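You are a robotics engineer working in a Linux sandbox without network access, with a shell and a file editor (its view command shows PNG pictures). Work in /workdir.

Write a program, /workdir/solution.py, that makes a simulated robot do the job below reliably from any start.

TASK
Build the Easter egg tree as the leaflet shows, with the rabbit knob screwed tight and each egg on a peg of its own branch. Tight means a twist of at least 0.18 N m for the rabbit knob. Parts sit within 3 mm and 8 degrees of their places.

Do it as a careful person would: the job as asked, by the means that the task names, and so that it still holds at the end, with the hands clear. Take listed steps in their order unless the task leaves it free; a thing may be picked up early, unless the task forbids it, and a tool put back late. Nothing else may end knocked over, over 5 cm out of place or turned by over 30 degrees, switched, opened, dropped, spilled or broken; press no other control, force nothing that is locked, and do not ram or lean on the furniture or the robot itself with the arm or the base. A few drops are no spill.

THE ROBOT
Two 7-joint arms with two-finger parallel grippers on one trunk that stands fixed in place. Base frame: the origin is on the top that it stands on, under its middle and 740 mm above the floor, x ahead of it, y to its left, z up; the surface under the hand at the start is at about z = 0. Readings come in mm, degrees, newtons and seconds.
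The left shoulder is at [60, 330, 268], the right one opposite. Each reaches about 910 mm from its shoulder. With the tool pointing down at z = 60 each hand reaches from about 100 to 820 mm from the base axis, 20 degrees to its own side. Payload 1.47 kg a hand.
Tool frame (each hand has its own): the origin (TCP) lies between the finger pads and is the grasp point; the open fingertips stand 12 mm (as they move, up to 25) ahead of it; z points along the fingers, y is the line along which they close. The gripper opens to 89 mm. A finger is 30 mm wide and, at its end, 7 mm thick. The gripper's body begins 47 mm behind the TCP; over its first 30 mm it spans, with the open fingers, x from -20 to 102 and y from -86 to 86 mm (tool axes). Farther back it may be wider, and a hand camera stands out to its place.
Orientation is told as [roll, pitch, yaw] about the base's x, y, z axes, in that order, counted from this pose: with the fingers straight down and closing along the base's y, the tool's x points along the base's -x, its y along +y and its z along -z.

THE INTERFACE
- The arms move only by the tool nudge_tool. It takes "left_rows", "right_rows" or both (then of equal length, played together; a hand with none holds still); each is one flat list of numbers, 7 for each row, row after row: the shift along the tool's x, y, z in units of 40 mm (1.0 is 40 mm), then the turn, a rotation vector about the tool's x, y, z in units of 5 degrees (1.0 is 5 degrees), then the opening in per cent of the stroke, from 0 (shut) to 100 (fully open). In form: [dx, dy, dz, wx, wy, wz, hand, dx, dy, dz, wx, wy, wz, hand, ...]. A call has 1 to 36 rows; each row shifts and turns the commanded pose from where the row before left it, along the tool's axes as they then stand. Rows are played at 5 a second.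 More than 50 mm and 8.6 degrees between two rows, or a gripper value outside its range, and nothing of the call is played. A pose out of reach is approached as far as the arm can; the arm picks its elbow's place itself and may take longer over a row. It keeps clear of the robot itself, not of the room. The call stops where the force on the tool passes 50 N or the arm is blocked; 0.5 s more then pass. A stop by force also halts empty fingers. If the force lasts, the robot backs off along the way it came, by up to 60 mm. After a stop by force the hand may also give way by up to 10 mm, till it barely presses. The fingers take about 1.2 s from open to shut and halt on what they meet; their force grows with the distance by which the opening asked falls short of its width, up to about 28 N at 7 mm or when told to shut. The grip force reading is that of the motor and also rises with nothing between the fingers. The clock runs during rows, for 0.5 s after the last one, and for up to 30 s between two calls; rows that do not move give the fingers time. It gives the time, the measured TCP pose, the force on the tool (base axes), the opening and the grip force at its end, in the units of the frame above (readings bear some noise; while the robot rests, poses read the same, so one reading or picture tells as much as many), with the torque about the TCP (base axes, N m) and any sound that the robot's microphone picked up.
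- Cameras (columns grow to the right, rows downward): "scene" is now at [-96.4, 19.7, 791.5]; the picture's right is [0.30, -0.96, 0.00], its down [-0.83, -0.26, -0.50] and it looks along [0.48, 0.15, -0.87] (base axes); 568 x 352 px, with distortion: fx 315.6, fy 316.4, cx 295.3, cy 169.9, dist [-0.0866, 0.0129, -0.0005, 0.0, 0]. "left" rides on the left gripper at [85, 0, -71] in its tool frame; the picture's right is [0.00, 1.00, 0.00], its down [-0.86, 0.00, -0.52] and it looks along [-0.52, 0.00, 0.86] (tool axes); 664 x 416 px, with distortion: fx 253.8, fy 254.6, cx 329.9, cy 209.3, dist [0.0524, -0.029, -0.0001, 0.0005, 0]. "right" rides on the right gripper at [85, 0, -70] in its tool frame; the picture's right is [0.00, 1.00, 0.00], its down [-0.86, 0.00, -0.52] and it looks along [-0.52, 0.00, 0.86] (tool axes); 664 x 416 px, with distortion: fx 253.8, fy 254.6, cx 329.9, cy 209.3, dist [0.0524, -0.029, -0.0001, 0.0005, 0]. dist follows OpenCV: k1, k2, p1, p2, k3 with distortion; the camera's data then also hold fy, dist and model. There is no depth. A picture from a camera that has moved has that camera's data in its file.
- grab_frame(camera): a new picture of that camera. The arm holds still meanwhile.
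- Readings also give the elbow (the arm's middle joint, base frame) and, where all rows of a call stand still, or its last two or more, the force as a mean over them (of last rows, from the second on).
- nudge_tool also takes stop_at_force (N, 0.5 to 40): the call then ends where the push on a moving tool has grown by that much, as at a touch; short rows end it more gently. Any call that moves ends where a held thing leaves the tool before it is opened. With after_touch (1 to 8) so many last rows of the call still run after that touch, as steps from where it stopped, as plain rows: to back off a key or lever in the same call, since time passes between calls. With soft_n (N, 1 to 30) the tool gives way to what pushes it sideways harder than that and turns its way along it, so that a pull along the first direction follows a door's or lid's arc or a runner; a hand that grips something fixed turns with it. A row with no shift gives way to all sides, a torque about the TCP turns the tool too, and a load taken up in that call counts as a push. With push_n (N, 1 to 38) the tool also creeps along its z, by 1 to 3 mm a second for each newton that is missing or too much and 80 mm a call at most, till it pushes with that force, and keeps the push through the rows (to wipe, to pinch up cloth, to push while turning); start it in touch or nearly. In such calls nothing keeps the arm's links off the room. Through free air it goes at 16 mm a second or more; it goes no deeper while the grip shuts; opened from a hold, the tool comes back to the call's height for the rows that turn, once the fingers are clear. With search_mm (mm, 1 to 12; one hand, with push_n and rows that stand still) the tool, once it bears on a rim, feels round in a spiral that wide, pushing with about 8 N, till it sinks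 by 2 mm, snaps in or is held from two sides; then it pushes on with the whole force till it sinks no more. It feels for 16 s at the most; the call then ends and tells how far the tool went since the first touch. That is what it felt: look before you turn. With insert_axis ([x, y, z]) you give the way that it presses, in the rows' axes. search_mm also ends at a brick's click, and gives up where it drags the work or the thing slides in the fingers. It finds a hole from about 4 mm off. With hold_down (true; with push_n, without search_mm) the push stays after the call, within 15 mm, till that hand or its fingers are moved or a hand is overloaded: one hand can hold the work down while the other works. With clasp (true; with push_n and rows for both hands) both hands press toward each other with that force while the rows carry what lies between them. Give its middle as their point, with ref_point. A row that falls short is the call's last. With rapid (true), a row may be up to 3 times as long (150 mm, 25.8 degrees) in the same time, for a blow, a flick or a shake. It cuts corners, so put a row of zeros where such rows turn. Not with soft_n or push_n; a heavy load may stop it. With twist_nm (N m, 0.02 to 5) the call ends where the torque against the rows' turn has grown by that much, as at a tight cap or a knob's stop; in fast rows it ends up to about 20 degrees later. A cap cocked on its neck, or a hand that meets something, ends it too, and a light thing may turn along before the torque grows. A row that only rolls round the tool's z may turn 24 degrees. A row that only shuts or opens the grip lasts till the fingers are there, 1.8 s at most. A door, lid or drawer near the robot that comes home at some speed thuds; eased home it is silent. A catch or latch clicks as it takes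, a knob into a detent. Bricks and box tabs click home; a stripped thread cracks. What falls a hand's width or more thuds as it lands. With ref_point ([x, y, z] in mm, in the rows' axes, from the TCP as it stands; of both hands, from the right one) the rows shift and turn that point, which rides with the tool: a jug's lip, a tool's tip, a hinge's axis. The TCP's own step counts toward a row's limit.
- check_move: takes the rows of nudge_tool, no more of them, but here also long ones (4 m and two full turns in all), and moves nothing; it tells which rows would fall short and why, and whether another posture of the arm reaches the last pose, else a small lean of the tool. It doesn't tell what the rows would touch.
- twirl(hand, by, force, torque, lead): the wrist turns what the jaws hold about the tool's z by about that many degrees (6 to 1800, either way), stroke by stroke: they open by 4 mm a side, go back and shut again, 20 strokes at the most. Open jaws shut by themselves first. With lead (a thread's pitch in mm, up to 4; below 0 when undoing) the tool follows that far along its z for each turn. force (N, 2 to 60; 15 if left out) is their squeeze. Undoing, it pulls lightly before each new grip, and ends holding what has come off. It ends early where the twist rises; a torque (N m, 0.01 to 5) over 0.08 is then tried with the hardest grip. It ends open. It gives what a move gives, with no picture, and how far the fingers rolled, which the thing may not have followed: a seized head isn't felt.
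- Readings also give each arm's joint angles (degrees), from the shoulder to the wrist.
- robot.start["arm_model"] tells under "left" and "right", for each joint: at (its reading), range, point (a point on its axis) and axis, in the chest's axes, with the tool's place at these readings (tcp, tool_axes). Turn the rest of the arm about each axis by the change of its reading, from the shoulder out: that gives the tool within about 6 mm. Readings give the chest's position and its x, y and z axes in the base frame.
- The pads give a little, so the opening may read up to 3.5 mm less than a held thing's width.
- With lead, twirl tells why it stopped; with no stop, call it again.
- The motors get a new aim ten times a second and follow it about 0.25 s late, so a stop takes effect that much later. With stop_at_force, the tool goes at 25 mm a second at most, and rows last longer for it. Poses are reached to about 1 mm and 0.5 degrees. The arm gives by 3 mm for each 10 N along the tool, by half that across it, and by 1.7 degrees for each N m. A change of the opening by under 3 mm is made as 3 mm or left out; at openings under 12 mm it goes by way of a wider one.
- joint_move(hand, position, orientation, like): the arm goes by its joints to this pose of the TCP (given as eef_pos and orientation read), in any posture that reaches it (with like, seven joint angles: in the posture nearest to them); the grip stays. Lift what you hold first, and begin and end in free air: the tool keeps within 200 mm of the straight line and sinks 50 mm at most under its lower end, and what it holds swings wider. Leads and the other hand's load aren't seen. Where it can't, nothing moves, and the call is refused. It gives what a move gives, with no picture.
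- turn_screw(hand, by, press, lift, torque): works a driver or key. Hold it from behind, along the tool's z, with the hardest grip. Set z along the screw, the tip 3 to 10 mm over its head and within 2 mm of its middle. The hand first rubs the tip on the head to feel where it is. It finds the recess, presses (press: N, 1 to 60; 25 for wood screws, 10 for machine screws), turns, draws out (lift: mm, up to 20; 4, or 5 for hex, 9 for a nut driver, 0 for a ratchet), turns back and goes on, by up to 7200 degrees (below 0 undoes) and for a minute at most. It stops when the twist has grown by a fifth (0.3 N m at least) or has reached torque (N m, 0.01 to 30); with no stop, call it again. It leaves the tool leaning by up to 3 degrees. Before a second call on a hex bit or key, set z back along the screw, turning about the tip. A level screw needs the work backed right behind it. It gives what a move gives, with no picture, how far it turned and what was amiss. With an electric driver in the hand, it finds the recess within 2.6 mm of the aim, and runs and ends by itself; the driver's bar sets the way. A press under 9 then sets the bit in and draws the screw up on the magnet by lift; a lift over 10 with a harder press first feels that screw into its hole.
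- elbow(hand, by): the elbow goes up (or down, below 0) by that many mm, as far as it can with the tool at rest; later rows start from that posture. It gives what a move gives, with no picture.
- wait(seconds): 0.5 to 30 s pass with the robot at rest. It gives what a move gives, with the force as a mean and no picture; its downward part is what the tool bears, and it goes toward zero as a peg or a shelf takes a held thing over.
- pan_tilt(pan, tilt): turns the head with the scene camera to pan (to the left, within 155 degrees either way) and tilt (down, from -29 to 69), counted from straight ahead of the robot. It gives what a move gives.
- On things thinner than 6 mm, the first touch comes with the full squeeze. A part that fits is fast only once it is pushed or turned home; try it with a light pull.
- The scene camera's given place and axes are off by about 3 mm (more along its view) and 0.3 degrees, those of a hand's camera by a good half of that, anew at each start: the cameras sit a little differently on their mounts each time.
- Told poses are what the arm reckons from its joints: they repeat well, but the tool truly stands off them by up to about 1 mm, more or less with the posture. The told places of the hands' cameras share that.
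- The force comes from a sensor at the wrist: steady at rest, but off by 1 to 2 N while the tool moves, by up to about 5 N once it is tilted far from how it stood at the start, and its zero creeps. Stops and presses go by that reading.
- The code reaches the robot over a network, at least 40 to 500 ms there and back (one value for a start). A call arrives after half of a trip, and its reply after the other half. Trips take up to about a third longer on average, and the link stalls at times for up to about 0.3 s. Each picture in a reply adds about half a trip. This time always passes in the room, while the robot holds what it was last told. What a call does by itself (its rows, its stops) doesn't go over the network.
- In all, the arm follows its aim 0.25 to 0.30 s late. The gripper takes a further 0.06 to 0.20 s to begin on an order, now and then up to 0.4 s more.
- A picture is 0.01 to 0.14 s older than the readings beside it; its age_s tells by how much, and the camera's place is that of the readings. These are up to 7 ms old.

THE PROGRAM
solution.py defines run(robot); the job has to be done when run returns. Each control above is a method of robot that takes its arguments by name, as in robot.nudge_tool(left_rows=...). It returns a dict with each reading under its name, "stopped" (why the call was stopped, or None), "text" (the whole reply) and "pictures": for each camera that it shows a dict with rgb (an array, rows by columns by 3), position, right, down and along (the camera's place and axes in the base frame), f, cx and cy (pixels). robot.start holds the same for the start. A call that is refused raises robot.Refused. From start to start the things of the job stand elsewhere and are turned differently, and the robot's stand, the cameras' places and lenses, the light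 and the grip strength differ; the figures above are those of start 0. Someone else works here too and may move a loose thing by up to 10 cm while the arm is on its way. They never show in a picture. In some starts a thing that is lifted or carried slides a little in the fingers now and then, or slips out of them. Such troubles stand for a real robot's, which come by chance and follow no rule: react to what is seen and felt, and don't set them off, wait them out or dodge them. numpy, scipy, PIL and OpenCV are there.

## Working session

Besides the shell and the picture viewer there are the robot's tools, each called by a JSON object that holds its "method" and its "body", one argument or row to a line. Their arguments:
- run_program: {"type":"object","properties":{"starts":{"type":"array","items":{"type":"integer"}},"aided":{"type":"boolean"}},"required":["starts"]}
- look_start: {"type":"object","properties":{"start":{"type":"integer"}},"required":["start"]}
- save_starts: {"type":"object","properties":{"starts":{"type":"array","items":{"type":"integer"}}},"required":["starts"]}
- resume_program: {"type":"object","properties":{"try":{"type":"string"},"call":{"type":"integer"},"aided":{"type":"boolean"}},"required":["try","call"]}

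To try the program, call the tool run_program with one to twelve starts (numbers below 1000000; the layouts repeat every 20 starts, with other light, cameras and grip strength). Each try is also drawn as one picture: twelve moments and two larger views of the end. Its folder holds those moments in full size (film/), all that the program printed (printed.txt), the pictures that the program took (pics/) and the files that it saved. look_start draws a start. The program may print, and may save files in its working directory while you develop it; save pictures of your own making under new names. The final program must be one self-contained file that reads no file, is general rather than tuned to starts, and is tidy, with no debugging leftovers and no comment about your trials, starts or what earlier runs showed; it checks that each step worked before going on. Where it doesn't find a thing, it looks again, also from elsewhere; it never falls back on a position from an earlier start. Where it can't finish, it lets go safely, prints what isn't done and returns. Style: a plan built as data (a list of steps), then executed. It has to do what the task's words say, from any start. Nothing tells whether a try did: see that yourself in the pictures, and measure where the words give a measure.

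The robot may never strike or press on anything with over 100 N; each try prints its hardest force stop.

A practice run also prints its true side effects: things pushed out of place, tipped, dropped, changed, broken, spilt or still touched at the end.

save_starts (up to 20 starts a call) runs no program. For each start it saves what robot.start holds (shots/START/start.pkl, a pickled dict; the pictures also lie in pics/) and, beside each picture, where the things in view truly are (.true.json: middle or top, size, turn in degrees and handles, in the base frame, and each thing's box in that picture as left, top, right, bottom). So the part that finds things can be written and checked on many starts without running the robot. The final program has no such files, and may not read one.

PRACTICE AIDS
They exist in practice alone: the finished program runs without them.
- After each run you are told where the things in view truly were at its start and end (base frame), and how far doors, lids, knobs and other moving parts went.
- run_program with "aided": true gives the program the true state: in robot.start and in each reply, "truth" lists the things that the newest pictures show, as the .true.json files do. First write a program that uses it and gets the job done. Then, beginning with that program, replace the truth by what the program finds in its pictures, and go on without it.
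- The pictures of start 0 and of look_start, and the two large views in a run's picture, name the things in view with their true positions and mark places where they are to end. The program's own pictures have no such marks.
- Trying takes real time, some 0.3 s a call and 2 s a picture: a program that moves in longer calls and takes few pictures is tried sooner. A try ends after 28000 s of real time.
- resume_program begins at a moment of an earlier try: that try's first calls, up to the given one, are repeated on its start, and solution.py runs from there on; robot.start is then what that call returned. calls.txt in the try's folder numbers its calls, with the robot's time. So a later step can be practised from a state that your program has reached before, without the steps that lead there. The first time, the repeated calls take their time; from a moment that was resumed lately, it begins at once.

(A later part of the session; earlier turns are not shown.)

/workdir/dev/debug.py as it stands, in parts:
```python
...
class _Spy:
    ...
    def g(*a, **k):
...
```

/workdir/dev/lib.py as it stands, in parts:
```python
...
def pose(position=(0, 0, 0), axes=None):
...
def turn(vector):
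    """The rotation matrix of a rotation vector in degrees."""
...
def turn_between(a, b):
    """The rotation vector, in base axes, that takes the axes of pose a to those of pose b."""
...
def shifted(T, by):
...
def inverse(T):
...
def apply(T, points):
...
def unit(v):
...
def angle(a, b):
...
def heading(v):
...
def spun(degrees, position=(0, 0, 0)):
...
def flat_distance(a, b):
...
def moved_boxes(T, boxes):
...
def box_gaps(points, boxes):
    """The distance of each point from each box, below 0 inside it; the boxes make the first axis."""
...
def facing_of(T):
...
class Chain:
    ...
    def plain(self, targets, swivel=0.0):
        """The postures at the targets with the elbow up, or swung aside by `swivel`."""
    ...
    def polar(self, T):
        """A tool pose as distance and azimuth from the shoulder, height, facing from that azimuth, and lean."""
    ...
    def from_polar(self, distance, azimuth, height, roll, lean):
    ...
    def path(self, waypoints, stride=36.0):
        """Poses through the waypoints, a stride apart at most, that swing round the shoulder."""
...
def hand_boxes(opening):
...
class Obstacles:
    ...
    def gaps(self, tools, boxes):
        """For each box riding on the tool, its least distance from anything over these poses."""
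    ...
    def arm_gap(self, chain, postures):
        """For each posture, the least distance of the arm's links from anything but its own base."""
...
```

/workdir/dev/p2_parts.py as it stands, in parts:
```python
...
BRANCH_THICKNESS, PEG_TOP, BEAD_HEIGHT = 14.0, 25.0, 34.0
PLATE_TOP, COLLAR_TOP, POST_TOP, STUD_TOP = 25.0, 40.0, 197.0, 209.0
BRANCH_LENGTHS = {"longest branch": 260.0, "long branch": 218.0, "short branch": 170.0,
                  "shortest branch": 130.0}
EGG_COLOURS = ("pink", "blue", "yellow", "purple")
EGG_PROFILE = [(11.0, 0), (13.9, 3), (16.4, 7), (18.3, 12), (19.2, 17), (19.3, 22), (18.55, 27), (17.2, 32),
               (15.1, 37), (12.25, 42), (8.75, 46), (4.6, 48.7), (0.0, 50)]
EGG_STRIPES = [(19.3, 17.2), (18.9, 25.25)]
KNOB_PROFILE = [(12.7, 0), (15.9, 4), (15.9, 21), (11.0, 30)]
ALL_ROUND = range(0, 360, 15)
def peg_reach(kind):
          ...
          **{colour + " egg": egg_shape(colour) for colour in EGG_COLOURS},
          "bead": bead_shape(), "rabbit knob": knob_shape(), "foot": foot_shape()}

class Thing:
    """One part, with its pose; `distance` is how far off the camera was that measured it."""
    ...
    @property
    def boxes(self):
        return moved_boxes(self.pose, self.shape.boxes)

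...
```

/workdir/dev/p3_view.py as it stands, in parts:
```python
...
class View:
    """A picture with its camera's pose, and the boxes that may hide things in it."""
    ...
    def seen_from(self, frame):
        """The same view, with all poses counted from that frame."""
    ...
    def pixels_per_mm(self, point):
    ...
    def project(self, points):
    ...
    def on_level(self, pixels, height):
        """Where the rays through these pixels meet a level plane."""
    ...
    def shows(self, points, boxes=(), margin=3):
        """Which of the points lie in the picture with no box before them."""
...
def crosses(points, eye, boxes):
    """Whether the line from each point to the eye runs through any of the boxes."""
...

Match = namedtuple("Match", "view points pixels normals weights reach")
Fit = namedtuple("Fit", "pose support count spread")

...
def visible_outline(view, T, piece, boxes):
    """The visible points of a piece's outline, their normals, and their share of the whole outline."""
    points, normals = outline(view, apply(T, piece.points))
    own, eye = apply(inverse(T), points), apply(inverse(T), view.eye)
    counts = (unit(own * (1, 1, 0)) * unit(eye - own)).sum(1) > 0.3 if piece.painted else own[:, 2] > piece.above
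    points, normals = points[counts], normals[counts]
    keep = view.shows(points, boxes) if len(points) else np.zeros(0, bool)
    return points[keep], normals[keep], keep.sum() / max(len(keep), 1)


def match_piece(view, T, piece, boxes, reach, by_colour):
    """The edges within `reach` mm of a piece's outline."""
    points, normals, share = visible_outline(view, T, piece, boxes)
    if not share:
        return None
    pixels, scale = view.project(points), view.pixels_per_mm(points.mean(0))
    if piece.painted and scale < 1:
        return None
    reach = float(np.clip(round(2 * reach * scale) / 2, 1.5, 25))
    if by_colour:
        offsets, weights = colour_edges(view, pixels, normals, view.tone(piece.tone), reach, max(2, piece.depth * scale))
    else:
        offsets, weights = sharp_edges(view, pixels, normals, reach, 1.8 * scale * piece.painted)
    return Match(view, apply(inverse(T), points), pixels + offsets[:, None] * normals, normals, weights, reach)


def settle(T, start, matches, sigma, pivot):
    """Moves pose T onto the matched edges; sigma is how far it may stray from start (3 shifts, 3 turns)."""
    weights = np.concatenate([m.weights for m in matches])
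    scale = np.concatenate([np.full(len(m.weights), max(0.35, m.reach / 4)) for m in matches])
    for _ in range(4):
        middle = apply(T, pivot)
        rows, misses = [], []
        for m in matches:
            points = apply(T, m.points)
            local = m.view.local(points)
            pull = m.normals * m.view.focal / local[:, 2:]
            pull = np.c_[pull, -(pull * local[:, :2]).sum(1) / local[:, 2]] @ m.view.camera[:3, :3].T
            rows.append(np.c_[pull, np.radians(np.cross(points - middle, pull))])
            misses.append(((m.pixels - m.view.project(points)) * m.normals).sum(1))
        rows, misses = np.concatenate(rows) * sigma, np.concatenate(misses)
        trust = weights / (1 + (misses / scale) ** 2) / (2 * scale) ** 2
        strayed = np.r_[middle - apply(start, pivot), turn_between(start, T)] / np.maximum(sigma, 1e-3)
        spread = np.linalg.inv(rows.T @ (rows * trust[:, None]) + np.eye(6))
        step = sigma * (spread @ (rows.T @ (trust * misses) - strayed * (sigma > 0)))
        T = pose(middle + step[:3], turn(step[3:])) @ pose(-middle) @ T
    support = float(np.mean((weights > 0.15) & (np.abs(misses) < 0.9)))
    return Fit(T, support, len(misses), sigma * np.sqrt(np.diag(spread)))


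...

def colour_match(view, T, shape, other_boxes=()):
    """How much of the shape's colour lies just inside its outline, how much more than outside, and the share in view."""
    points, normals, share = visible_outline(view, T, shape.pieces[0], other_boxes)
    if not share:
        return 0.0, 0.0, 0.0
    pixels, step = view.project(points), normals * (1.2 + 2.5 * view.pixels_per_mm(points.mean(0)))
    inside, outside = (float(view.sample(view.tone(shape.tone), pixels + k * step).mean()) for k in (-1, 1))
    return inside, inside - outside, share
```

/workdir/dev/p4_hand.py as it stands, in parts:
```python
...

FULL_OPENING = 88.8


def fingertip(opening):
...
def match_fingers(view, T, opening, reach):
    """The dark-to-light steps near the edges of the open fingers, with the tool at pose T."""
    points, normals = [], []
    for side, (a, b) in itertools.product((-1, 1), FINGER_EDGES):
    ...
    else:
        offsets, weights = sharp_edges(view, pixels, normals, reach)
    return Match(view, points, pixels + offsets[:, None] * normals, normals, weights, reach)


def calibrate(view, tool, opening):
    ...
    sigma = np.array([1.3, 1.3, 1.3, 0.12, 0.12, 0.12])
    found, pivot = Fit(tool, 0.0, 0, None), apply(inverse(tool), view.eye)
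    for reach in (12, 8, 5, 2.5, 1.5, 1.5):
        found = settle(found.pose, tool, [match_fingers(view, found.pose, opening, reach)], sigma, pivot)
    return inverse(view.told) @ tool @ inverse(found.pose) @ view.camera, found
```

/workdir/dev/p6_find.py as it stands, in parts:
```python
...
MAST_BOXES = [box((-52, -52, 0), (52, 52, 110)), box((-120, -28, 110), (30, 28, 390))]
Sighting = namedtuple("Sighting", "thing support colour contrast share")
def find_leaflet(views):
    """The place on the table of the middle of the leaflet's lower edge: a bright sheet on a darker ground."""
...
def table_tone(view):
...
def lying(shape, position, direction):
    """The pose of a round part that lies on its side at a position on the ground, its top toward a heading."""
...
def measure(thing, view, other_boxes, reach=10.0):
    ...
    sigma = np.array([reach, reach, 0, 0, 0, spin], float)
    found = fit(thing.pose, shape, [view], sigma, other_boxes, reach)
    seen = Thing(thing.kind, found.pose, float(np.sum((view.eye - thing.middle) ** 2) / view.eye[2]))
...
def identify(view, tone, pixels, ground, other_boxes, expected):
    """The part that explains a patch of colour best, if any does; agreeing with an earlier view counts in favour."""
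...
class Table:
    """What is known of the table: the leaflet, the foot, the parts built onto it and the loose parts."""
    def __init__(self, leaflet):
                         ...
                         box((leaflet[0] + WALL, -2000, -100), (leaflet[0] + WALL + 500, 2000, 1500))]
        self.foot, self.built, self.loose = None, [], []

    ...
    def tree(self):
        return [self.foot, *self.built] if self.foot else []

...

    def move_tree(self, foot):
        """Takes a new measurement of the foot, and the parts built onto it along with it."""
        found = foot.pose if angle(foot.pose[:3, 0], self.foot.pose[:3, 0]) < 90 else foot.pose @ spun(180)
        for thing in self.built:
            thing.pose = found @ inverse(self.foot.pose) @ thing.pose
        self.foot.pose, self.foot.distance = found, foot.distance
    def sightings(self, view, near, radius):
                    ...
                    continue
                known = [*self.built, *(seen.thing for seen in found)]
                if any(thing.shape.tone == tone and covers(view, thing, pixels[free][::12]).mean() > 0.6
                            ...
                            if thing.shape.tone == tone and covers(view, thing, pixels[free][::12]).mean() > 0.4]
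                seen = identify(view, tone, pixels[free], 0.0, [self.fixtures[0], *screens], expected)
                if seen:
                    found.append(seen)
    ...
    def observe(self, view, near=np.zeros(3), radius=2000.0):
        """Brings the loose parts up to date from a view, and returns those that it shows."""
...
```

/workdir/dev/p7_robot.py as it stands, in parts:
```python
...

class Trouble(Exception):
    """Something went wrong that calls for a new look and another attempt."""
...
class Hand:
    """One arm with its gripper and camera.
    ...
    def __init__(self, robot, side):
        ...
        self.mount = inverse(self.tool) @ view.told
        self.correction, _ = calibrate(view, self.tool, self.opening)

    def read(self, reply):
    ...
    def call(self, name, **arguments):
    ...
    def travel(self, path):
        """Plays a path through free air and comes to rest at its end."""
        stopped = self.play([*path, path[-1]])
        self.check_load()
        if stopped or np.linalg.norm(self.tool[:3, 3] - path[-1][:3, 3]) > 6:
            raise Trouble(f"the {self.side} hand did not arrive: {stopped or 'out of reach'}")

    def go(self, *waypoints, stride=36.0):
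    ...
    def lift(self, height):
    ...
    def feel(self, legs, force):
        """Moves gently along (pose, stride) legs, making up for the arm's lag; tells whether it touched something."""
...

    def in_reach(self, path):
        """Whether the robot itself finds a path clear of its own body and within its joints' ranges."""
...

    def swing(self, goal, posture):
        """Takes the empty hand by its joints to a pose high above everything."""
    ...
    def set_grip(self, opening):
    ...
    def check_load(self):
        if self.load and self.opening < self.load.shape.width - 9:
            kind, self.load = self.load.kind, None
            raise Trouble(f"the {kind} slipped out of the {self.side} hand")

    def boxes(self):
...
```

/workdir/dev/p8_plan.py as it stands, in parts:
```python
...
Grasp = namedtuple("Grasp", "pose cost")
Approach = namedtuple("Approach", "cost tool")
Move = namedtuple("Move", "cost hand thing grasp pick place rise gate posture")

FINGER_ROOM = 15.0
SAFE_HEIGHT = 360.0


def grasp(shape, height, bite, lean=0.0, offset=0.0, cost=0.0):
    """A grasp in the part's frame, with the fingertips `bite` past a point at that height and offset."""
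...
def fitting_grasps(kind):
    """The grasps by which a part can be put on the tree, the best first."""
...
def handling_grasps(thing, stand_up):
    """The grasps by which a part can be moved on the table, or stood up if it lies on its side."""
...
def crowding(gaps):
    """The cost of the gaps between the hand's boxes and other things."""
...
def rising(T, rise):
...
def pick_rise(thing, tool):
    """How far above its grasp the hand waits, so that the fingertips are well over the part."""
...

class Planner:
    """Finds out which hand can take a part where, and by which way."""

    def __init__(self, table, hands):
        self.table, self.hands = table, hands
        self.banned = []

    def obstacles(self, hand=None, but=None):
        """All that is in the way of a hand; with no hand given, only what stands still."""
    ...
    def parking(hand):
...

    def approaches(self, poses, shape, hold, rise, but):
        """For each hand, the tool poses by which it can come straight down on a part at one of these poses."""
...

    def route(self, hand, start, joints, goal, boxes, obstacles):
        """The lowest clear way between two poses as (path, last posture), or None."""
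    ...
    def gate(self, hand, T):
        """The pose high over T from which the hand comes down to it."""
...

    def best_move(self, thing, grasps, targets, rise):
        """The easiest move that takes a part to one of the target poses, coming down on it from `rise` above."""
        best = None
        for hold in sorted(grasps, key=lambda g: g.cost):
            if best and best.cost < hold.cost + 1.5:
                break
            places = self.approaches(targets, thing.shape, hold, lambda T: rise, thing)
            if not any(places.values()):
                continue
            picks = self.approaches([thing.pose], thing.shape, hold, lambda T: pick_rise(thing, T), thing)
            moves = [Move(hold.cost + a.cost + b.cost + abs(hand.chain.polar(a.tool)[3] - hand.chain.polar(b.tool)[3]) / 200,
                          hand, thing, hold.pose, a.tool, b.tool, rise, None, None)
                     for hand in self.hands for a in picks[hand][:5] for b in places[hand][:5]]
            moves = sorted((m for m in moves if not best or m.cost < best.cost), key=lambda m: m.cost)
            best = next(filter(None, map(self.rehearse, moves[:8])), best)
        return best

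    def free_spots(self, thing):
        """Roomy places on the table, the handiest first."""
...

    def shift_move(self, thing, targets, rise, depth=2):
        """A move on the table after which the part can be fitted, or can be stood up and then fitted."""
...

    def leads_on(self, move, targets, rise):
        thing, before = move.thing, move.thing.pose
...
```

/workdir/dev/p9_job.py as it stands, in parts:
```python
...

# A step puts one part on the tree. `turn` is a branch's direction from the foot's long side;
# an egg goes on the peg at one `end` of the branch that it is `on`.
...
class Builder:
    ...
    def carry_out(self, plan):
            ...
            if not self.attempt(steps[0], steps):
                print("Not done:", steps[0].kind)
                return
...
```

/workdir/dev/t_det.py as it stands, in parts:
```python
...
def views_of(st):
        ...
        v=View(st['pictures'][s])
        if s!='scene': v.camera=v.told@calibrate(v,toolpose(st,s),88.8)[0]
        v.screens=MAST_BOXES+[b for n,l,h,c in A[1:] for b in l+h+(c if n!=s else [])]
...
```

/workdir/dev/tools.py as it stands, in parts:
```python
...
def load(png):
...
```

```bash
cd /workdir/dev; mkdir -p old1; cp p*.py debug.py old1/; python3 - <<'E'
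def sub(f,*pairs):
    s=open(f).read()
    for a,b in zip(pairs[::2],pairs[1::2]):
        assert s.count(a)==1,(f,a,s.count(a)); s=s.replace(a,b)
    open(f,'w').write(s)
sub('p2_parts.py','''EGG_PROFILE = [(11.0, 0), (13.9, 3), (16.4, 7), (18.3, 12), (19.2, 17), (19.3, 22), (18.55, 27), (17.2, 32),
               (15.1, 37), (12.25, 42), (8.75, 46), (4.6, 48.7), (0.0, 50)]
EGG_STRIPES = [(19.3, 17.2), (18.9, 25.25)]
''','''EGG_PROFILE = [(11.0, 0), (13.9, 3), (16.3, 7), (18.2, 12), (19.1, 17), (19.2, 22), (18.45, 27), (17.1, 32),
               (15.0, 37), (12.2, 42), (8.7, 46), (4.55, 48.7), (0.0, 50)]
EGG_STRIPES = [(19.2, 17.2), (18.8, 25.25)]
''')
sub('p3_view.py','''    own, eye = apply(inverse(T), points), apply(inverse(T), view.eye)
    counts = (unit(own * (1, 1, 0)) * unit(eye - own)).sum(1) > 0.3 if piece.painted else own[:, 2] > piece.above
    points, normals = points[counts], normals[counts]
    keep = view.shows(points, boxes) if len(points) else np.zeros(0, bool)
    return points[keep], normals[keep], keep.sum() / max(len(keep), 1)
''','''    own, eye = apply(inverse(T), points), apply(inverse(T), view.eye)
    counts = (unit(own * (1, 1, 0)) * unit(eye - own)).sum(1) > 0.3 if piece.painted else own[:, 2] > piece.above
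    shown = view.shows(points, boxes)
    keep = counts & shown
    return points[keep], normals[keep], shown.mean() if keep.any() else 0.0
''',
'''Match = namedtuple("Match", "view points pixels normals weights reach")
Fit = namedtuple("Fit", "pose support count spread")''','''Match = namedtuple("Match", "points pixels normals weights reach")
# `support` is the share of the `count` visible outline points that lie on an edge.
Fit = namedtuple("Fit", "pose support count")''',
"return Match(view, apply(inverse(T), points)","return Match(apply(inverse(T), points)")
s=open('p3_view.py').read()
a=s.index('def settle(');b=s.index('def colour_match(')
s=s[:a]+'''def settle(view, T, start, matches, sigma, pivot):
    """Moves pose T onto the matched edges; sigma is how far it may stray from start (3 shifts, 3 turns)."""
    own, pixels, normals, weights = (np.concatenate([m[k] for m in matches]) for k in range(4))
    scale = np.concatenate([np.full(len(m.weights), max(0.35, m.reach / 4)) for m in matches])
    for _ in range(4):
        middle, points = apply(T, pivot), apply(T, own)
        local = view.local(points)
        pull = normals * view.focal / local[:, 2:]
        pull = np.c_[pull, -(pull * local[:, :2]).sum(1) / local[:, 2]] @ view.camera[:3, :3].T
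        rows = np.c_[pull, np.radians(np.cross(points - middle, pull))] * sigma
        misses = ((pixels - view.project(points)) * normals).sum(1)
        trust = weights / (1 + (misses / scale) ** 2) / (2 * scale) ** 2
        strayed = np.r_[middle - apply(start, pivot), turn_between(start, T)] / np.maximum(sigma, 1e-3)
        step = sigma * np.linalg.solve(rows.T @ (rows * trust[:, None]) + np.eye(6),
                                       rows.T @ (trust * misses) - strayed * (sigma > 0))
        T = pose(middle + step[:3], turn(step[3:])) @ pose(-middle) @ T
    return Fit(T, float(np.mean((weights > 0.15) & (np.abs(misses) < 0.9))), len(misses))


def fit(view, T, shape, sigma, other_boxes=(), reach=2.5):
    """The pose within about `reach` mm of T at which the shape's outlines lie on the edges in the view."""
    result = Fit(T, 0.0, 0)
    stages = [(r, True) for r in (20, 10, 4) if r <= reach] + [(2.5, False), (1.2, False), (0.6, False)]
    own_boxes = [] if shape.spins is ALL_ROUND else [(middle, half - 0.8) for middle, half in shape.boxes]
    for stage, by_colour in stages:
        boxes = [*other_boxes, *moved_boxes(result.pose, own_boxes)]
        matches = [match_piece(view, result.pose, piece, boxes, stage, by_colour)
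                   for piece in shape.pieces if (piece.tone if by_colour else piece.sharp)]
        matches = [m for m in matches if m is not None]
        if matches:
            result = settle(view, result.pose, T, matches, np.asarray(sigma, float), (0, 0, shape.middle))
    return result


def best_fit(fits):
    """The best of some fits, which are made one by one, the likeliest first; None if none is good."""
    best = None
    for found in fits:
        if found.count >= 25 and found.support > (best.support + 0.04 if best else 0.55):
            best = found
            if best.support > 0.8:
                break
    return best


'''+s[b:]
open('p3_view.py','w').write(s)
sub('p4_hand.py',"return Match(view, points,","return Match(points,","Fit(tool, 0.0, 0, None)","Fit(tool, 0.0, 0)","settle(found.pose, tool,","settle(view, found.pose, tool,",
"    return inverse(view.told) @ tool @ inverse(found.pose) @ view.camera, found","    return inverse(view.told) @ tool @ inverse(found.pose) @ view.camera",
"FULL_OPENING = 88.8\n","FULL_OPENING = 88.8\nCAMERA_PLACE = (85.0, 0.0, -71.0)\n")
sub('p6_find.py',"fit(thing.pose, shape, [view], sigma, other_boxes, reach)","fit(view, thing.pose, shape, sigma, other_boxes, reach)",
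"self.foot, self.built, self.loose = None, [], []","self.foot, self.built, self.loose = None, {}, []",
"[self.foot, *self.built] if","[self.foot, *self.built.values()] if","for thing in self.built:\n","for thing in self.built.values():\n",
"known = [*self.built, *(","known = [*self.built.values(), *(",
'''                seen = identify(view, tone, pixels[free], 0.0, [self.fixtures[0], *screens], expected)
''','''                ground = self.ground(view.on_level(pixels[free], PLATE_TOP + 12).mean(0)) if tone != "white" or area < 4000 * view.pixels_per_mm(middle) ** 2 else 0.0
                seen = identify(view, tone, pixels[free], ground, [self.fixtures[0], *screens], expected)
''',
'''    def move_tree(self''','''    def ground(self, point):
        """The height of what a part at this point would rest on: the foot's plate or the table."""
        return PLATE_TOP if self.foot and box_gaps(point * (1, 1, 0) + Z, self.foot.boxes[:1])[0] < 0 else 0.0

    def move_tree(self''')
sub('p7_robot.py',"self.correction, _ = calibrate","self.correction = calibrate",
'''        self.check_load()
        if stopped or np.linalg.norm(self.tool[:3, 3] - path[-1][:3, 3]) > 6:
            raise''','''        self.check_load()
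        if stopped or np.linalg.norm(self.tool[:3, 3] - path[-1][:3, 3]) > 6:
            self.aim = self.tool
            raise''',
'''        if self.load and self.opening < self.load.shape.width - 9:
            kind, self.load = self.load.kind, None
            raise Trouble(f"the {kind} slipped out of the {self.side} hand")
''','''        if self.load and self.opening < EMPTY_GRIP:
            part = self.let_go()
            raise Trouble(f"the {part.kind} slipped out of the {self.side} hand")

    def let_go(self):
        """Opens the fingers a little, and gives the part where it was held."""
        part, self.load = Thing(self.load.kind, self.tool @ self.load.pose, 300), None
        self.set_grip(part.shape.width + FINGER_ROOM)
        return part
''',
'''class Trouble(Exception):''','''FINGER_ROOM = 15.0
EMPTY_GRIP = 18.0


class Trouble(Exception):''')
s=open('p7_robot.py').read()
a=s.index('    def in_reach(');b=s.index('    def swing(')
open('p7_robot.py','w').write(s[:a]+s[b:])

s=open('p8_plan.py').read()
s=s.replace("FINGER_ROOM = 15.0\nSAFE_HEIGHT = 360.0","SAFE_HEIGHT = 360.0\nSET_DOWN_RISE = 60.0")
s=s.replace('Approach = namedtuple("Approach", "cost tool")','Approach = namedtuple("Approach", "cost tool roll")')
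s=s.replace('''class Planner:
    """Finds out which hand can take a part where, and by which way."""

    def __init__(self, table, hands):
        self.table, self.hands = table, hands
        self.banned = []
''','''def blind_spots(tool, middle, rise, boxes):
    """How many of two spots are hidden from a waiting hand's camera: one at a part's place, one `rise` above it."""
    eye = apply(tool, CAMERA_PLACE) + rise * Z
    toward = unit((eye - middle) * (1, 1, 0))
    return crosses(middle + np.array([12 * toward - 6 * Z, 20 * toward + (rise - 6) * Z]), eye, boxes).sum()


class Planner:
    """Finds out which hand can take a part where, and by which way; `failed` moves count against their like."""

    def __init__(self, table, hands):
        self.table, self.hands = table, hands
        self.failed = []
''')
a=s.index('    def approaches(');b=s.index('    def route(')
s=s[:a]+'''    def doubt(self, hand, tool):
        return sum(3 for move in self.failed for T in (move.pick, move.place) if move.hand is hand
                   and np.linalg.norm(T[:3, 3] - tool[:3, 3]) < 15 and np.linalg.norm(turn_between(T, tool)) < 25)

    def approaches(self, thing, poses, hold, rise=None):
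        """For each hand, the tool poses by which it can come straight down on a part at one of these poses."""
        shape, still, screens = thing.shape, self.obstacles(but=thing), self.table.boxes(but=thing)
        boxes, tools, costs = hand_boxes(shape.width + FINGER_ROOM), [], []
        for T, spin in itertools.product(poses, shape.spins):
            tool, middle = T @ spun(spin) @ hold, apply(T, (0, 0, shape.middle))
            if abs(tool[2, 1]) < 0.1 and tool[2, 2] < -0.35:
                height = rise or pick_rise(thing, tool)
                cost = crowding(still.gaps(rising(tool, height), boxes))
                if cost < np.inf:
                    tools.append(tool)
                    costs.append(cost + 3 * blind_spots(tool, middle, height, screens)
                                 + np.linalg.norm(middle - thing.middle) / 400)
        result = {hand: [] for hand in self.hands}
        for hand in self.hands if tools else ():
            postures, reached = hand.chain.plain(tools)
            slack, gap = hand.chain.slack(postures), self.obstacles(hand, thing).arm_gap(hand.chain, postures)
            strain = (np.maximum(25 - slack, 0) + np.maximum(25 - gap, 0)) / 8 + np.abs(postures[:, 6]) / 400
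            result[hand] = sorted((Approach(costs[k] + strain[k] + self.doubt(hand, tools[k]), tools[k],
                                            hand.chain.polar(tools[k])[3])
                                   for k in np.flatnonzero(reached & (slack > -20) & (gap > -15))), key=lambda a: a.cost)
        return result

'''+s[b:]
a=s.index('    def best_move(');b=s.index('    def free_spots(')
s=s[:a]+'''    def best_move(self, thing, grasps, targets, rise):
        """The easiest move that takes a part to one of the target poses, coming down on it from `rise` above."""
        best = None
        for hold in sorted(grasps, key=lambda g: g.cost):
            if best and best.cost < hold.cost + np.linalg.norm(best.place[:3, 3] - thing.middle) / 400 + 1.5:
                break
            picks = self.approaches(thing, [thing.pose], hold.pose)
            places = self.approaches(thing, targets if any(picks.values()) else [], hold.pose, rise)
            moves = [Move(hold.cost + a.cost + b.cost + abs(a.roll - b.roll) / 200, hand, thing, hold.pose, a.tool, b.tool,
                          rise, None, None) for hand in self.hands for a in picks[hand] for b in places[hand]]
            moves = sorted((m for m in moves if not best or m.cost < best.cost), key=lambda m: m.cost)
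            best = next(filter(None, map(self.rehearse, itertools.islice(varied(moves), 10))), best)
        return best

'''+s[b:]
s=s.replace('''def blind_spots(''','''def varied(moves):
    """The moves in their order, leaving out those whose pick or place has come up twice already."""
    uses = Counter()
    for move in moves:
        ends = [(move.hand, id(move.pick)), (move.hand, id(move.place))]
        if max(uses[end] for end in ends) < 2:
            uses.update(ends)
            yield move


def blind_spots(''')
a=s.index('    def shift_move(');b=s.index('    def leads_on(')
s=s[:a]+'''    def resting_poses(self, thing, upright):
        """Poses in which a part could be set down on the table."""
        shape, around = thing.shape, self.obstacles(but=thing)
        if upright:
            turns = range(0, 180, 20) if shape.family == "branch" else (0,)
            poses = [spun(degrees, spot) for spot in self.free_spots(thing) for degrees in turns]
        else:
            poses = [lying(shape, spot, degrees) for spot in self.free_spots(thing) for degrees in range(0, 360, 30)]
        return [T for T in poses if around.gaps([shifted(T, 12 * Z)], shape.boxes).min() > 12]

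    def way_down(self, hand):
        """A tool pose, with a clear way to it, in which the hand's load rests on the table; or None."""
        part, around = Thing(hand.load.kind, hand.tool @ hand.load.pose), self.obstacles(hand)
        for upright in (True, False) if part.shape.spins is ALL_ROUND else (True,):
            places = self.approaches(part, self.resting_poses(part, upright), inverse(hand.load.pose), SET_DOWN_RISE)[hand]
            roll = hand.chain.polar(hand.tool)[3]
            for place in sorted(places, key=lambda a: a.cost + abs(a.roll - roll) / 100)[:10]:
                if self.route(hand, hand.aim, hand.joints, shifted(place.tool, SET_DOWN_RISE * Z), hand.boxes(), around):
                    return place.tool
        return None

    def shift_move(self, thing, targets, rise, depth=2):
        """A move on the table after which the part can be fitted, or can be stood up and then fitted."""
        for stand_up in (True,) if thing.upright else (True, False)[:depth]:
            poses = self.resting_poses(thing, stand_up)
            for _ in range(4):
                move = self.best_move(thing, handling_grasps(thing, stand_up), poses, SET_DOWN_RISE)
                if move is None:
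                    break
                if self.leads_on(move, targets, rise):
                    return move
                poses = [T for T in poses if flat_distance(T, move.place @ inverse(move.grasp)) > 5]
        return None

'''+s[b:]
open('p8_plan.py','w').write(s)
E
rm p9_job.py
cat > p90_cell.py <<'E'
# ---------------------------------------------------------------- looking at parts and carrying them

# Where the hands' cameras look from, as (distance, azimuth, roll) about the shoulder, outward counted positive.
VIEWPOINTS = ((330, 0, 0), (330, -45, 0), (330, 40, 0), (280, -70, 60), (500, 0, 150), (540, -25, 0), (480, 35, 90),
              (560, -40, -70))


def slides(load):
    """Poses to which a held part may have slid between the fingers, the nearest first."""
    steps = itertools.product((0, 3.5, -3.5, 7, -7, 11, -11), (0, 4, -4, 8, 12), (0, 3, -3, 7, -7, 12, -12))
    for x, z, tilt in sorted(steps, key=np.linalg.norm):
        yield pose((x, 0, z), turn((0, tilt, 0))) @ load.pose


class Workplace:
    """The two hands, what they know of the table, and the handling of single parts."""

    def __init__(self, robot):
        self.robot = robot
        self.hands = [Hand(robot, side) for side in ("left", "right")]
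        self.tones = {}
        self.table = self.planner = self.move = None

    def view(self, picture, hand=None):
        view = View(picture, hand.correction if hand else np.eye(4))
        view.screens = [*MAST_BOXES, *(b for h in self.hands for b in h.screens(own_camera=h is hand))]
        if hand not in self.tones:
            self.tones[hand] = table_tone(view)
        view.table_tone = self.tones[hand]
        return view

    def look(self, hand=None):
        """A new view from a hand's camera, or from the head's."""
        camera = hand.side if hand else "scene"
        return self.view(self.robot.grab_frame(camera=camera)["pictures"][camera], hand)

    def find_table(self):
        """Finds the leaflet, which tells where the table is, and the parts that show without moving an arm."""
        pictures = self.robot.start["pictures"]
        views = [self.view(pictures["scene"]), *(self.view(pictures[hand.side], hand) for hand in self.hands)]
        for pan in (0, 25, -25, 0):
            leaflet = find_leaflet(views)
            if leaflet is not None:
                self.table = Table(leaflet)
                self.planner = Planner(self.table, self.hands)
                for view in views:
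                    self.table.observe(view)
                return
            self.robot.pan_tilt(pan=pan, tilt=45)
            views.append(self.look())
        raise Trouble("the leaflet is not in sight")

    def overview(self):
        """The head's view with both arms out of the way."""
        for hand in self.hands:
            self.park(hand)
        self.robot.pan_tilt(pan=0, tilt=62)
        return self.look()

    def viewpoints(self, variation):
        """The views of the hands' cameras from one place after another."""
        for (distance, azimuth, roll), hand in itertools.product(VIEWPOINTS, self.hands):
            outward = np.sign(hand.chain.shoulder[1])
            spot = hand.chain.from_polar(distance, outward * (azimuth + variation), SAFE_HEIGHT, outward * roll, 0)
            self.swing_to(hand, spot, hand.chain.plain([spot])[0][0])
            yield self.look(hand)

    def refined(self, thing, view, point, sigma, spins=(0,)):
        """The pose of a level part of the tree, measured most exactly at one point of it; None if it is not there."""
        boxes = [*self.table.boxes(but=thing), *(b for h in self.hands if h.load for b in moved_boxes(h.tool, h.load.boxes))]
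        found = best_fit(fit(view, thing.pose @ spun(spin), thing.shape, sigma, boxes, reach)
                         for reach in (2.5, 10, 20) for spin in spins)
        if found is None:
            return None
        level = spun(heading(found.pose[:3, 0]), thing.pose[:3, 3])
        return shifted(level, (apply(found.pose, point) - apply(level, point)) * (1, 1, 0))

    def measure_tree(self, view):
        found = self.refined(self.table.foot, view, (0, 0, POST_TOP), (5, 5, 0.7, 0.2, 0.2, 4))
        if found is None:
            raise Trouble("the foot is not where it was seen")
        self.table.move_tree(Thing("foot", found))

    def measure_load(self, hand, view):
        """Finds out how the part sits between the fingers; tells whether it could."""
        tool = view.told @ inverse(hand.mount)
        own, boxes = view.seen_from(tool), moved_boxes(inverse(tool), self.table.boxes())
        found = best_fit(fit(own, T, hand.load.shape, (3, 0.5, 1.5, 0.5, 1.5, 0.5), boxes) for T in slides(hand.load))
        if found:
            hand.load.pose = found.pose
        return found is not None

    def drive(self, hand, goal):
        """Takes a hand and its load to a pose by a clear way."""
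        way = self.planner.route(hand, hand.aim, hand.joints, goal, hand.boxes(), self.planner.obstacles(hand))
        if way is None:
            raise Trouble(f"there is no clear way for the {hand.side} hand")
        hand.travel(way[0])

    def withdraw(self, hand):
        """Draws a hand straight up till it is clear of everything."""
        for _ in range(8):
            if self.planner.obstacles(hand).gaps(rising(hand.tool, 30), hand.boxes()).min() > 15:
                return
            hand.lift(30)

    def rise(self, hand):
        if hand.tool[2, 3] < SAFE_HEIGHT - 55:
            self.drive(hand, self.planner.gate(hand, hand.tool))

    def park(self, hand):
        park, posture = self.planner.parking(hand)
        if np.abs(hand.joints - posture).max() > 5:
            self.rise(hand)
            hand.swing(park, posture)

    def swing_to(self, hand, gate, posture):
        for other in self.hands:
            if other is not hand:
                self.park(other)
        self.rise(hand)
        hand.swing(gate, posture)

    def approach(self, move):
        """Brings the open hand over the part of a move; gives its height above the grasp."""
        self.move, rise = move, pick_rise(move.thing, move.pick)
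        self.swing_to(move.hand, move.gate, move.posture)
        move.hand.grip = FULL_OPENING
        self.drive(move.hand, shifted(move.pick, rise * Z))
        return rise

    def close_in(self, hand, part, tool, rise):
        """Lowers the fingers to both sides of a part."""
        hand.grip = part.shape.width + FINGER_ROOM
        if self.planner.obstacles(hand, part).gaps(rising(tool, rise), hand_boxes(hand.grip)).min() < 1:
            raise Trouble(f"there is no room to take the {part.kind}")
        hand.go(shifted(tool, rise * Z), shifted(tool, (rise - 20) * Z), stride=12)
        if hand.feel([(tool, 5), (tool, 5)], 5):
            raise Trouble(f"the hand touched something beside the {part.kind}")

    def pick(self, move):
        """Goes to the part, looks at it closely and lifts it."""
        hand, thing = move.hand, move.thing
        rise = self.approach(move)
        shown = self.table.observe(self.look(hand), thing.middle, 220)
        part = next((t for t in shown if t.kind == thing.kind and np.linalg.norm(t.middle - thing.middle) < 18), None)
        if part is None:
            raise Trouble(f"the {thing.kind} is not where it was seen")
        tool = min((part.pose @ spun(spin) @ move.grasp for spin in part.shape.spins),
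                   key=lambda T: np.linalg.norm(turn_between(T, move.pick)))
        if np.linalg.norm(turn_between(tool, move.pick)) > 20:
            raise Trouble(f"the {thing.kind} lies otherwise than it seemed")
        self.close_in(hand, part, tool, rise)
        hand.set_grip(0)
        if abs(hand.opening - part.shape.width + 1.5) > 4.5:
            hand.set_grip(part.shape.width + FINGER_ROOM)
            raise Trouble(f"the fingers did not close on the {thing.kind}")
        self.table.loose.remove(part)
        hand.load = Thing(part.kind, inverse(hand.tool) @ tool @ inverse(move.grasp))
        hand.load.pose[1, 3] = 0
        hand.lift(rise)

    def set_down(self, hand, place):
        """Sets the load down on the table, with the tool near a pose."""
        target = place @ hand.load.pose
        self.drive(hand, shifted(place, SET_DOWN_RISE * Z))
        known = self.measure_load(hand, self.look(hand))
        seat = hand.holding_at(target)
        hand.go(shifted(seat, (20 if known else 45) * Z), stride=15)
        hand.feel([(shifted(seat, 5 * Z), 4 if known else 2), (shifted(seat, -2 * Z), 1.2)], 2.5)
        part = hand.let_go()
        part.pose = target
        self.table.loose.append(part)
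        hand.lift(SET_DOWN_RISE + 15)

    def set_aside(self, hand):
        place = self.planner.way_down(hand)
        if place is None:
            raise Trouble(f"there is no place to set the {hand.load.kind} down")
        self.set_down(hand, place)

    def fetch(self, kind, target, rise):
        """Gets a part into a hand and `rise` above a target pose, first moving it on the table if need be."""
        for _ in range(4):
            parts = [thing for thing in self.table.loose if thing.kind == kind]
            if not parts:
                raise Trouble(f"no {kind} is in sight")
            moves = [self.planner.best_move(t, fitting_grasps(kind), [target], rise) for t in parts if t.upright]
            move = min(filter(None, moves), key=lambda m: m.cost, default=None)
            if move:
                self.pick(move)
                self.drive(move.hand, shifted(move.place, rise * Z))
                return move.hand
            move = next(filter(None, (self.planner.shift_move(t, [target], rise) for t in parts)), None)
            if move is None:
                break
            self.pick(move)
            self.set_down(move.hand, move.place)
        raise Trouble(f"no hand can take the {kind} to its place")


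E
cat > p91_job.py <<'E'
# ---------------------------------------------------------------- the job

# A part's place on the tree. `height` counts from the table, or from the branch that an egg
# is `on`; `turn` is a branch's direction from the foot's long side; `end` tells the pegs apart.
Place = namedtuple("Place", "kind height turn on end", defaults=(0, None, 0))
Step = namedtuple("Step", "action place", defaults=(None,))

PLAN = [
    Step("survey"),
    Step("thread", Place("longest branch", 40)),
    Step("thread", Place("bead", 54)),
    Step("thread", Place("long branch", 88, turn=90)),
    Step("thread", Place("bead", 102)),
    Step("thread", Place("short branch", 136)),
    Step("thread", Place("bead", 150)),
    Step("thread", Place("shortest branch", 184, turn=90)),
    Step("screw_on", Place("rabbit knob", 198)),
    Step("tighten", Place("rabbit knob", 198)),
    *(Step("peg", Place(colour + " egg", BRANCH_THICKNESS, on=branch, end=end))
      for colour, branch in zip(EGG_COLOURS, BRANCH_LENGTHS) for end in (1, -1)),
    Step("inspect"),
]

MOST_SETBACKS = 8
HOVER = 22.0
SEATED = 7.0
TIGHT = 0.26
SIDESTEPS = ((1.5, 0), (-1.5, 0), (0, 1.5), (0, -1.5), (3, 0), (-3, 0))


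def tip_height(place):
    """How far above its place a part meets the tip of its stud or peg."""
    return (PEG_TOP if place.on else STUD_TOP) - place.height


def describe(step):
    return " ".join([step.action.replace("_", " "), *([step.place.kind] if step.place else [])])


class Builder(Workplace):
    """Carries out a plan; each action is the method of that name."""

    def __init__(self, robot, plan):
        super().__init__(robot)
        self.plan, self.done, self.surveys = plan, set(), 0

    def carrier(self, place):
        return next(thing for thing in self.table.built.values() if thing.kind == place.on)

    def target(self, place):
        if place.on:
            return self.carrier(place).pose @ pose((place.end * peg_reach(place.on), 0, place.height))
        return self.table.foot.pose @ spun(place.turn, (0, 0, place.height))

    def missing(self):
        """Whether a part that is still needed has not been found."""
        places = {step.place for step in self.plan if step.place} - set(self.table.built)
        lacking = Counter(place.kind for place in places) - Counter(thing.kind for thing in self.table.loose)
        return bool(lacking) or self.table.foot is None

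    def in_place(self, place, view):
        """How well a view shows a part at its place, as a Sighting."""
        part = self.table.built.get(place) or Thing(place.kind, self.target(place))
        boxes = self.table.boxes(but=part)
        found = best_fit(fit(view, shifted(part.pose, height * Z), part.shape, (0.8, 0.8, 3, 0.5, 0.5, 2), boxes)
                         for height in (0, 3, 6)) or Fit(part.pose, 0.0, 0)
        return Sighting(Thing(part.kind, found.pose), found.support, *colour_match(view, found.pose, part.shape, boxes))

    def confirm(self, place, view):
        """Takes a part off the list of built ones if a view shows its place empty."""
        seen = self.in_place(place, view)
        if seen.share > 0.4 and seen.colour < 0.2 and (place.on or not seen.support):
            del self.table.built[place]
            self.done = {step for step in self.done if step.place != place}
            raise Trouble(f"the {place.kind} is not at its place")
        return seen

    def line_up(self, hand, place):
        """Measures the held part and its place from one picture; gives the tool's pose with the part seated."""
        view = self.look(hand)
        self.measure_tree(view)
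        if not self.measure_load(hand, view):
            raise Trouble(f"the {place.kind} cannot be made out between the fingers")
        if place.on:
            branch, peg = self.carrier(place), (place.end * peg_reach(place.on), 0, PEG_TOP)
            found = self.refined(branch, view, peg, (1.5, 1.5, 0.7, 0.5, 0.5, 2), spins=(0, 2, -2, 4, -4))
            branch.pose = branch.pose if found is None else found
        seat = hand.holding_at(self.target(place))
        boxes = hand_boxes(hand.load.shape.width + FINGER_ROOM)
        if self.planner.obstacles(hand).gaps(rising(seat, tip_height(place)), boxes).min() < -1:
            raise Trouble(f"the {place.kind} has slid too far between the fingers")
        return seat

    def slide_down(self, hand, seat, mouth, force):
        """Lowers the part, slowly at the mouth of its hole, stepping aside where it catches; tells whether it got home."""
        legs = [(mouth + 3, 3), (max(mouth - 9, 4), 1.2), (4, 5), (-0.5, 1.1)]
        sidesteps, goal = iter(SIDESTEPS), seat
        for _ in range(len(SIDESTEPS) + 1):
            free, height = hand.force, hand.tool[2, 3] - seat[2, 3]
            hand.feel([(shifted(goal, h * Z), stride) for h, stride in legs if h < height], force)
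            height, push = hand.tool[2, 3] - seat[2, 3], (hand.force - free) * (1, 1, 0)
            if height < SEATED:
                return True
            if np.linalg.norm(push) > 0.8:
                aside = (hand.tool - seat)[:3, 3] * (1, 1, 0) + unit(push) * min(1.2, np.linalg.norm(push))
            else:
                aside = apply(spun(facing_of(seat)), (*next(sidesteps, (0, 0)), 0))
            goal = shifted(seat, aside)
            hand.go(shifted(hand.aim, 3 * Z), shifted(goal, (height + 4) * Z), stride=3)
        return False

    def bring_home(self, place, mouth, forces):
        """Fetches a part and lowers it onto its post or peg; gives the hand, which still holds it."""
        tip = tip_height(place)
        hand = self.fetch(place.kind, self.target(place), tip + HOVER)
        for _ in range(2):
            seat = self.line_up(hand, place)
            hand.go(shifted(seat, (tip + HOVER - 4) * Z), stride=8)
            hand.feel([(shifted(seat, (tip + 5) * Z), 4)] * 2, 4)
            lever = flat_distance(seat, self.target(place))
            if self.slide_down(hand, seat, mouth, float(np.clip(300 / max(lever, 1), *forces))):
                return hand
            hand.go(shifted(seat, (tip + HOVER) * Z), stride=15)
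        raise Trouble(f"the {place.kind} does not go down to its place")

    def leave(self, hand, place):
        """Lets go of a seated part, draws the hand up and checks that the part stays."""
        hand.let_go()
        self.table.built[place] = Thing(place.kind, self.target(place))
        hand.lift(tip_height(place) + HOVER + 15)
        self.confirm(place, self.look(hand))

    def twirl(self, hand, degrees):
        """Turns the knob between the fingers; tells whether it has become tight."""
        reply = hand.call("twirl", hand=hand.side, by=degrees, force=20, torque=TIGHT, lead=math.copysign(1, degrees))
        hand.aim = hand.tool
        return "rose to the torque" in reply["text"]

    # ---- the actions

    def survey(self, _=None):
        """Looks from one place after another until all parts are found."""
        if self.table is None:
            self.find_table()
        self.table.observe(self.overview())
        views, self.surveys = self.viewpoints((0, 12, -12)[self.surveys % 3]), self.surveys + 1
        while self.missing() and (view := next(views, None)):
            self.table.observe(view)
        if self.table.foot is None:
            raise Trouble("the foot is not in sight")

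    def thread(self, place):
        self.leave(self.bring_home(place, POST_TOP - place.height, (4, 7)), place)

    def peg(self, place):
        self.leave(self.bring_home(place, tip_height(place), (3, 3)), place)

    def screw_on(self, place):
        hand = self.bring_home(place, tip_height(place), (3, 3))
        self.twirl(hand, 720)
        self.leave(hand, place)

    def tighten(self, place):
        knob = self.table.built[place]
        move = self.planner.best_move(knob, fitting_grasps(knob.kind), [knob.pose], HOVER)
        if move is None:
            raise Trouble(f"no hand can reach the {knob.kind}")
        hand, rise, tight = move.hand, self.approach(move), False
        for _ in range(5):
            view = self.look(hand)
            self.measure_tree(view)
            gap = self.confirm(place, view).thing.pose[2, 3] - place.height
            if tight and gap < 2.5:
                return
            tool = pose(knob.pose[:3, 3] + max(gap, 0) * Z, move.pick[:3, :3] @ move.grasp[:3, :3].T) @ move.grasp
            self.close_in(hand, knob, tool, rise)
            tight = self.twirl(hand, 1800)
            hand.go(shifted(hand.aim, rise * Z), shifted(tool, rise * Z))
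        raise Trouble(f"the {knob.kind} does not go tight on its seat")

    def inspect(self, _):
        view = self.overview()
        for place in [place for place in self.table.built if place.on]:
            self.confirm(place, view)

    # ---- getting through the plan

    def recover(self, step):
        """Gets the hand free and empty after a setback, and looks at everything anew."""
        if self.move:
            hand, place = self.move.hand, step.place
            self.withdraw(hand)
            view = self.look(hand)
            if place and place not in self.table.built and not hand.load:
                seen = self.in_place(place, view)
                if seen.share > 0.4 and seen.support > 0.6 and seen.contrast > 0.4:
                    self.table.built[place] = Thing(place.kind, self.target(place))
                    self.done.add(step)
            self.table.observe(view)
            if hand.load:
                self.set_aside(hand)
            self.planner.failed.append(self.move)
            self.move = None
        self.survey()

    def carry_out(self):
        """Takes the steps in their order, each again after a setback; gives those that are not done."""
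        setbacks, upset = Counter(), False
        while (to_do := [step for step in self.plan if step not in self.done]) and setbacks[to_do[0]] <= MOST_SETBACKS:
            step = to_do[0]
            try:
                if upset:
                    self.recover(step)
                else:
                    getattr(self, step.action)(step.place)
                    self.done.add(step)
                    self.move = None
                    print("Done:", describe(step))
                upset = False
            except Trouble as trouble:
                print(f"Setback in step '{describe(step)}': {trouble}")
                setbacks[step] += 1
                upset = True
        return to_do

    def stand_back(self):
        """Sets down what is still held and takes the hands away, as far as that can be done."""
        for hand in self.hands if self.table else ():
            try:
                self.withdraw(hand)
                if hand.load:
                    self.set_aside(hand)
                self.park(hand)
            except Trouble as trouble:
                print("While standing back:", trouble)


def run(robot):
    builder = Builder(robot, PLAN)
    not_done = builder.carry_out()
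    if not_done:
        builder.stand_back()
        print("Not done:", "; ".join(describe(step) for step in not_done))
E
python3 - <<'E'
s=open('/workdir/dev/p7_robot.py').read()
s=s.replace('''    def boxes(self):
        return [*hand_boxes''','''    def holding_at(self, target):
        """The nearest tool pose that puts the load at the target."""
        part = self.tool @ self.load.pose
        axis = np.cross(part[:3, 2], target[:3, 2])
        axes = turn(unit(axis) * angle(part[:3, 2], target[:3, 2])) @ part[:3, :3]
        if self.load.shape.spins is not ALL_ROUND:
            axes = min((target[:3, :3], (target @ spun(180))[:3, :3]), key=lambda R: angle(R[:, 0], part[:3, 0]))
        return pose(target[:3, 3], axes) @ inverse(self.load.pose)

    def boxes(self):
        return [*hand_boxes''')
open('/workdir/dev/p7_robot.py','w').write(s)
E
sed -i 's/calibrate(v,toolpose(st,s),88.8)\[0\]/calibrate(v,toolpose(st,s),88.8)/' t_det.py
sh build.sh; python3 t_det2.py > det3.txt; grep -c MISS det3.txt; grep -o "ATT[^']*\|EXTRA [^r][^']*" det3.txt; grep -o MISS det3.txt | wc -l;  grep -o MISS det_new.txt | wc -l
```

```text
18
ATT blue egg d=1141
44
44
```

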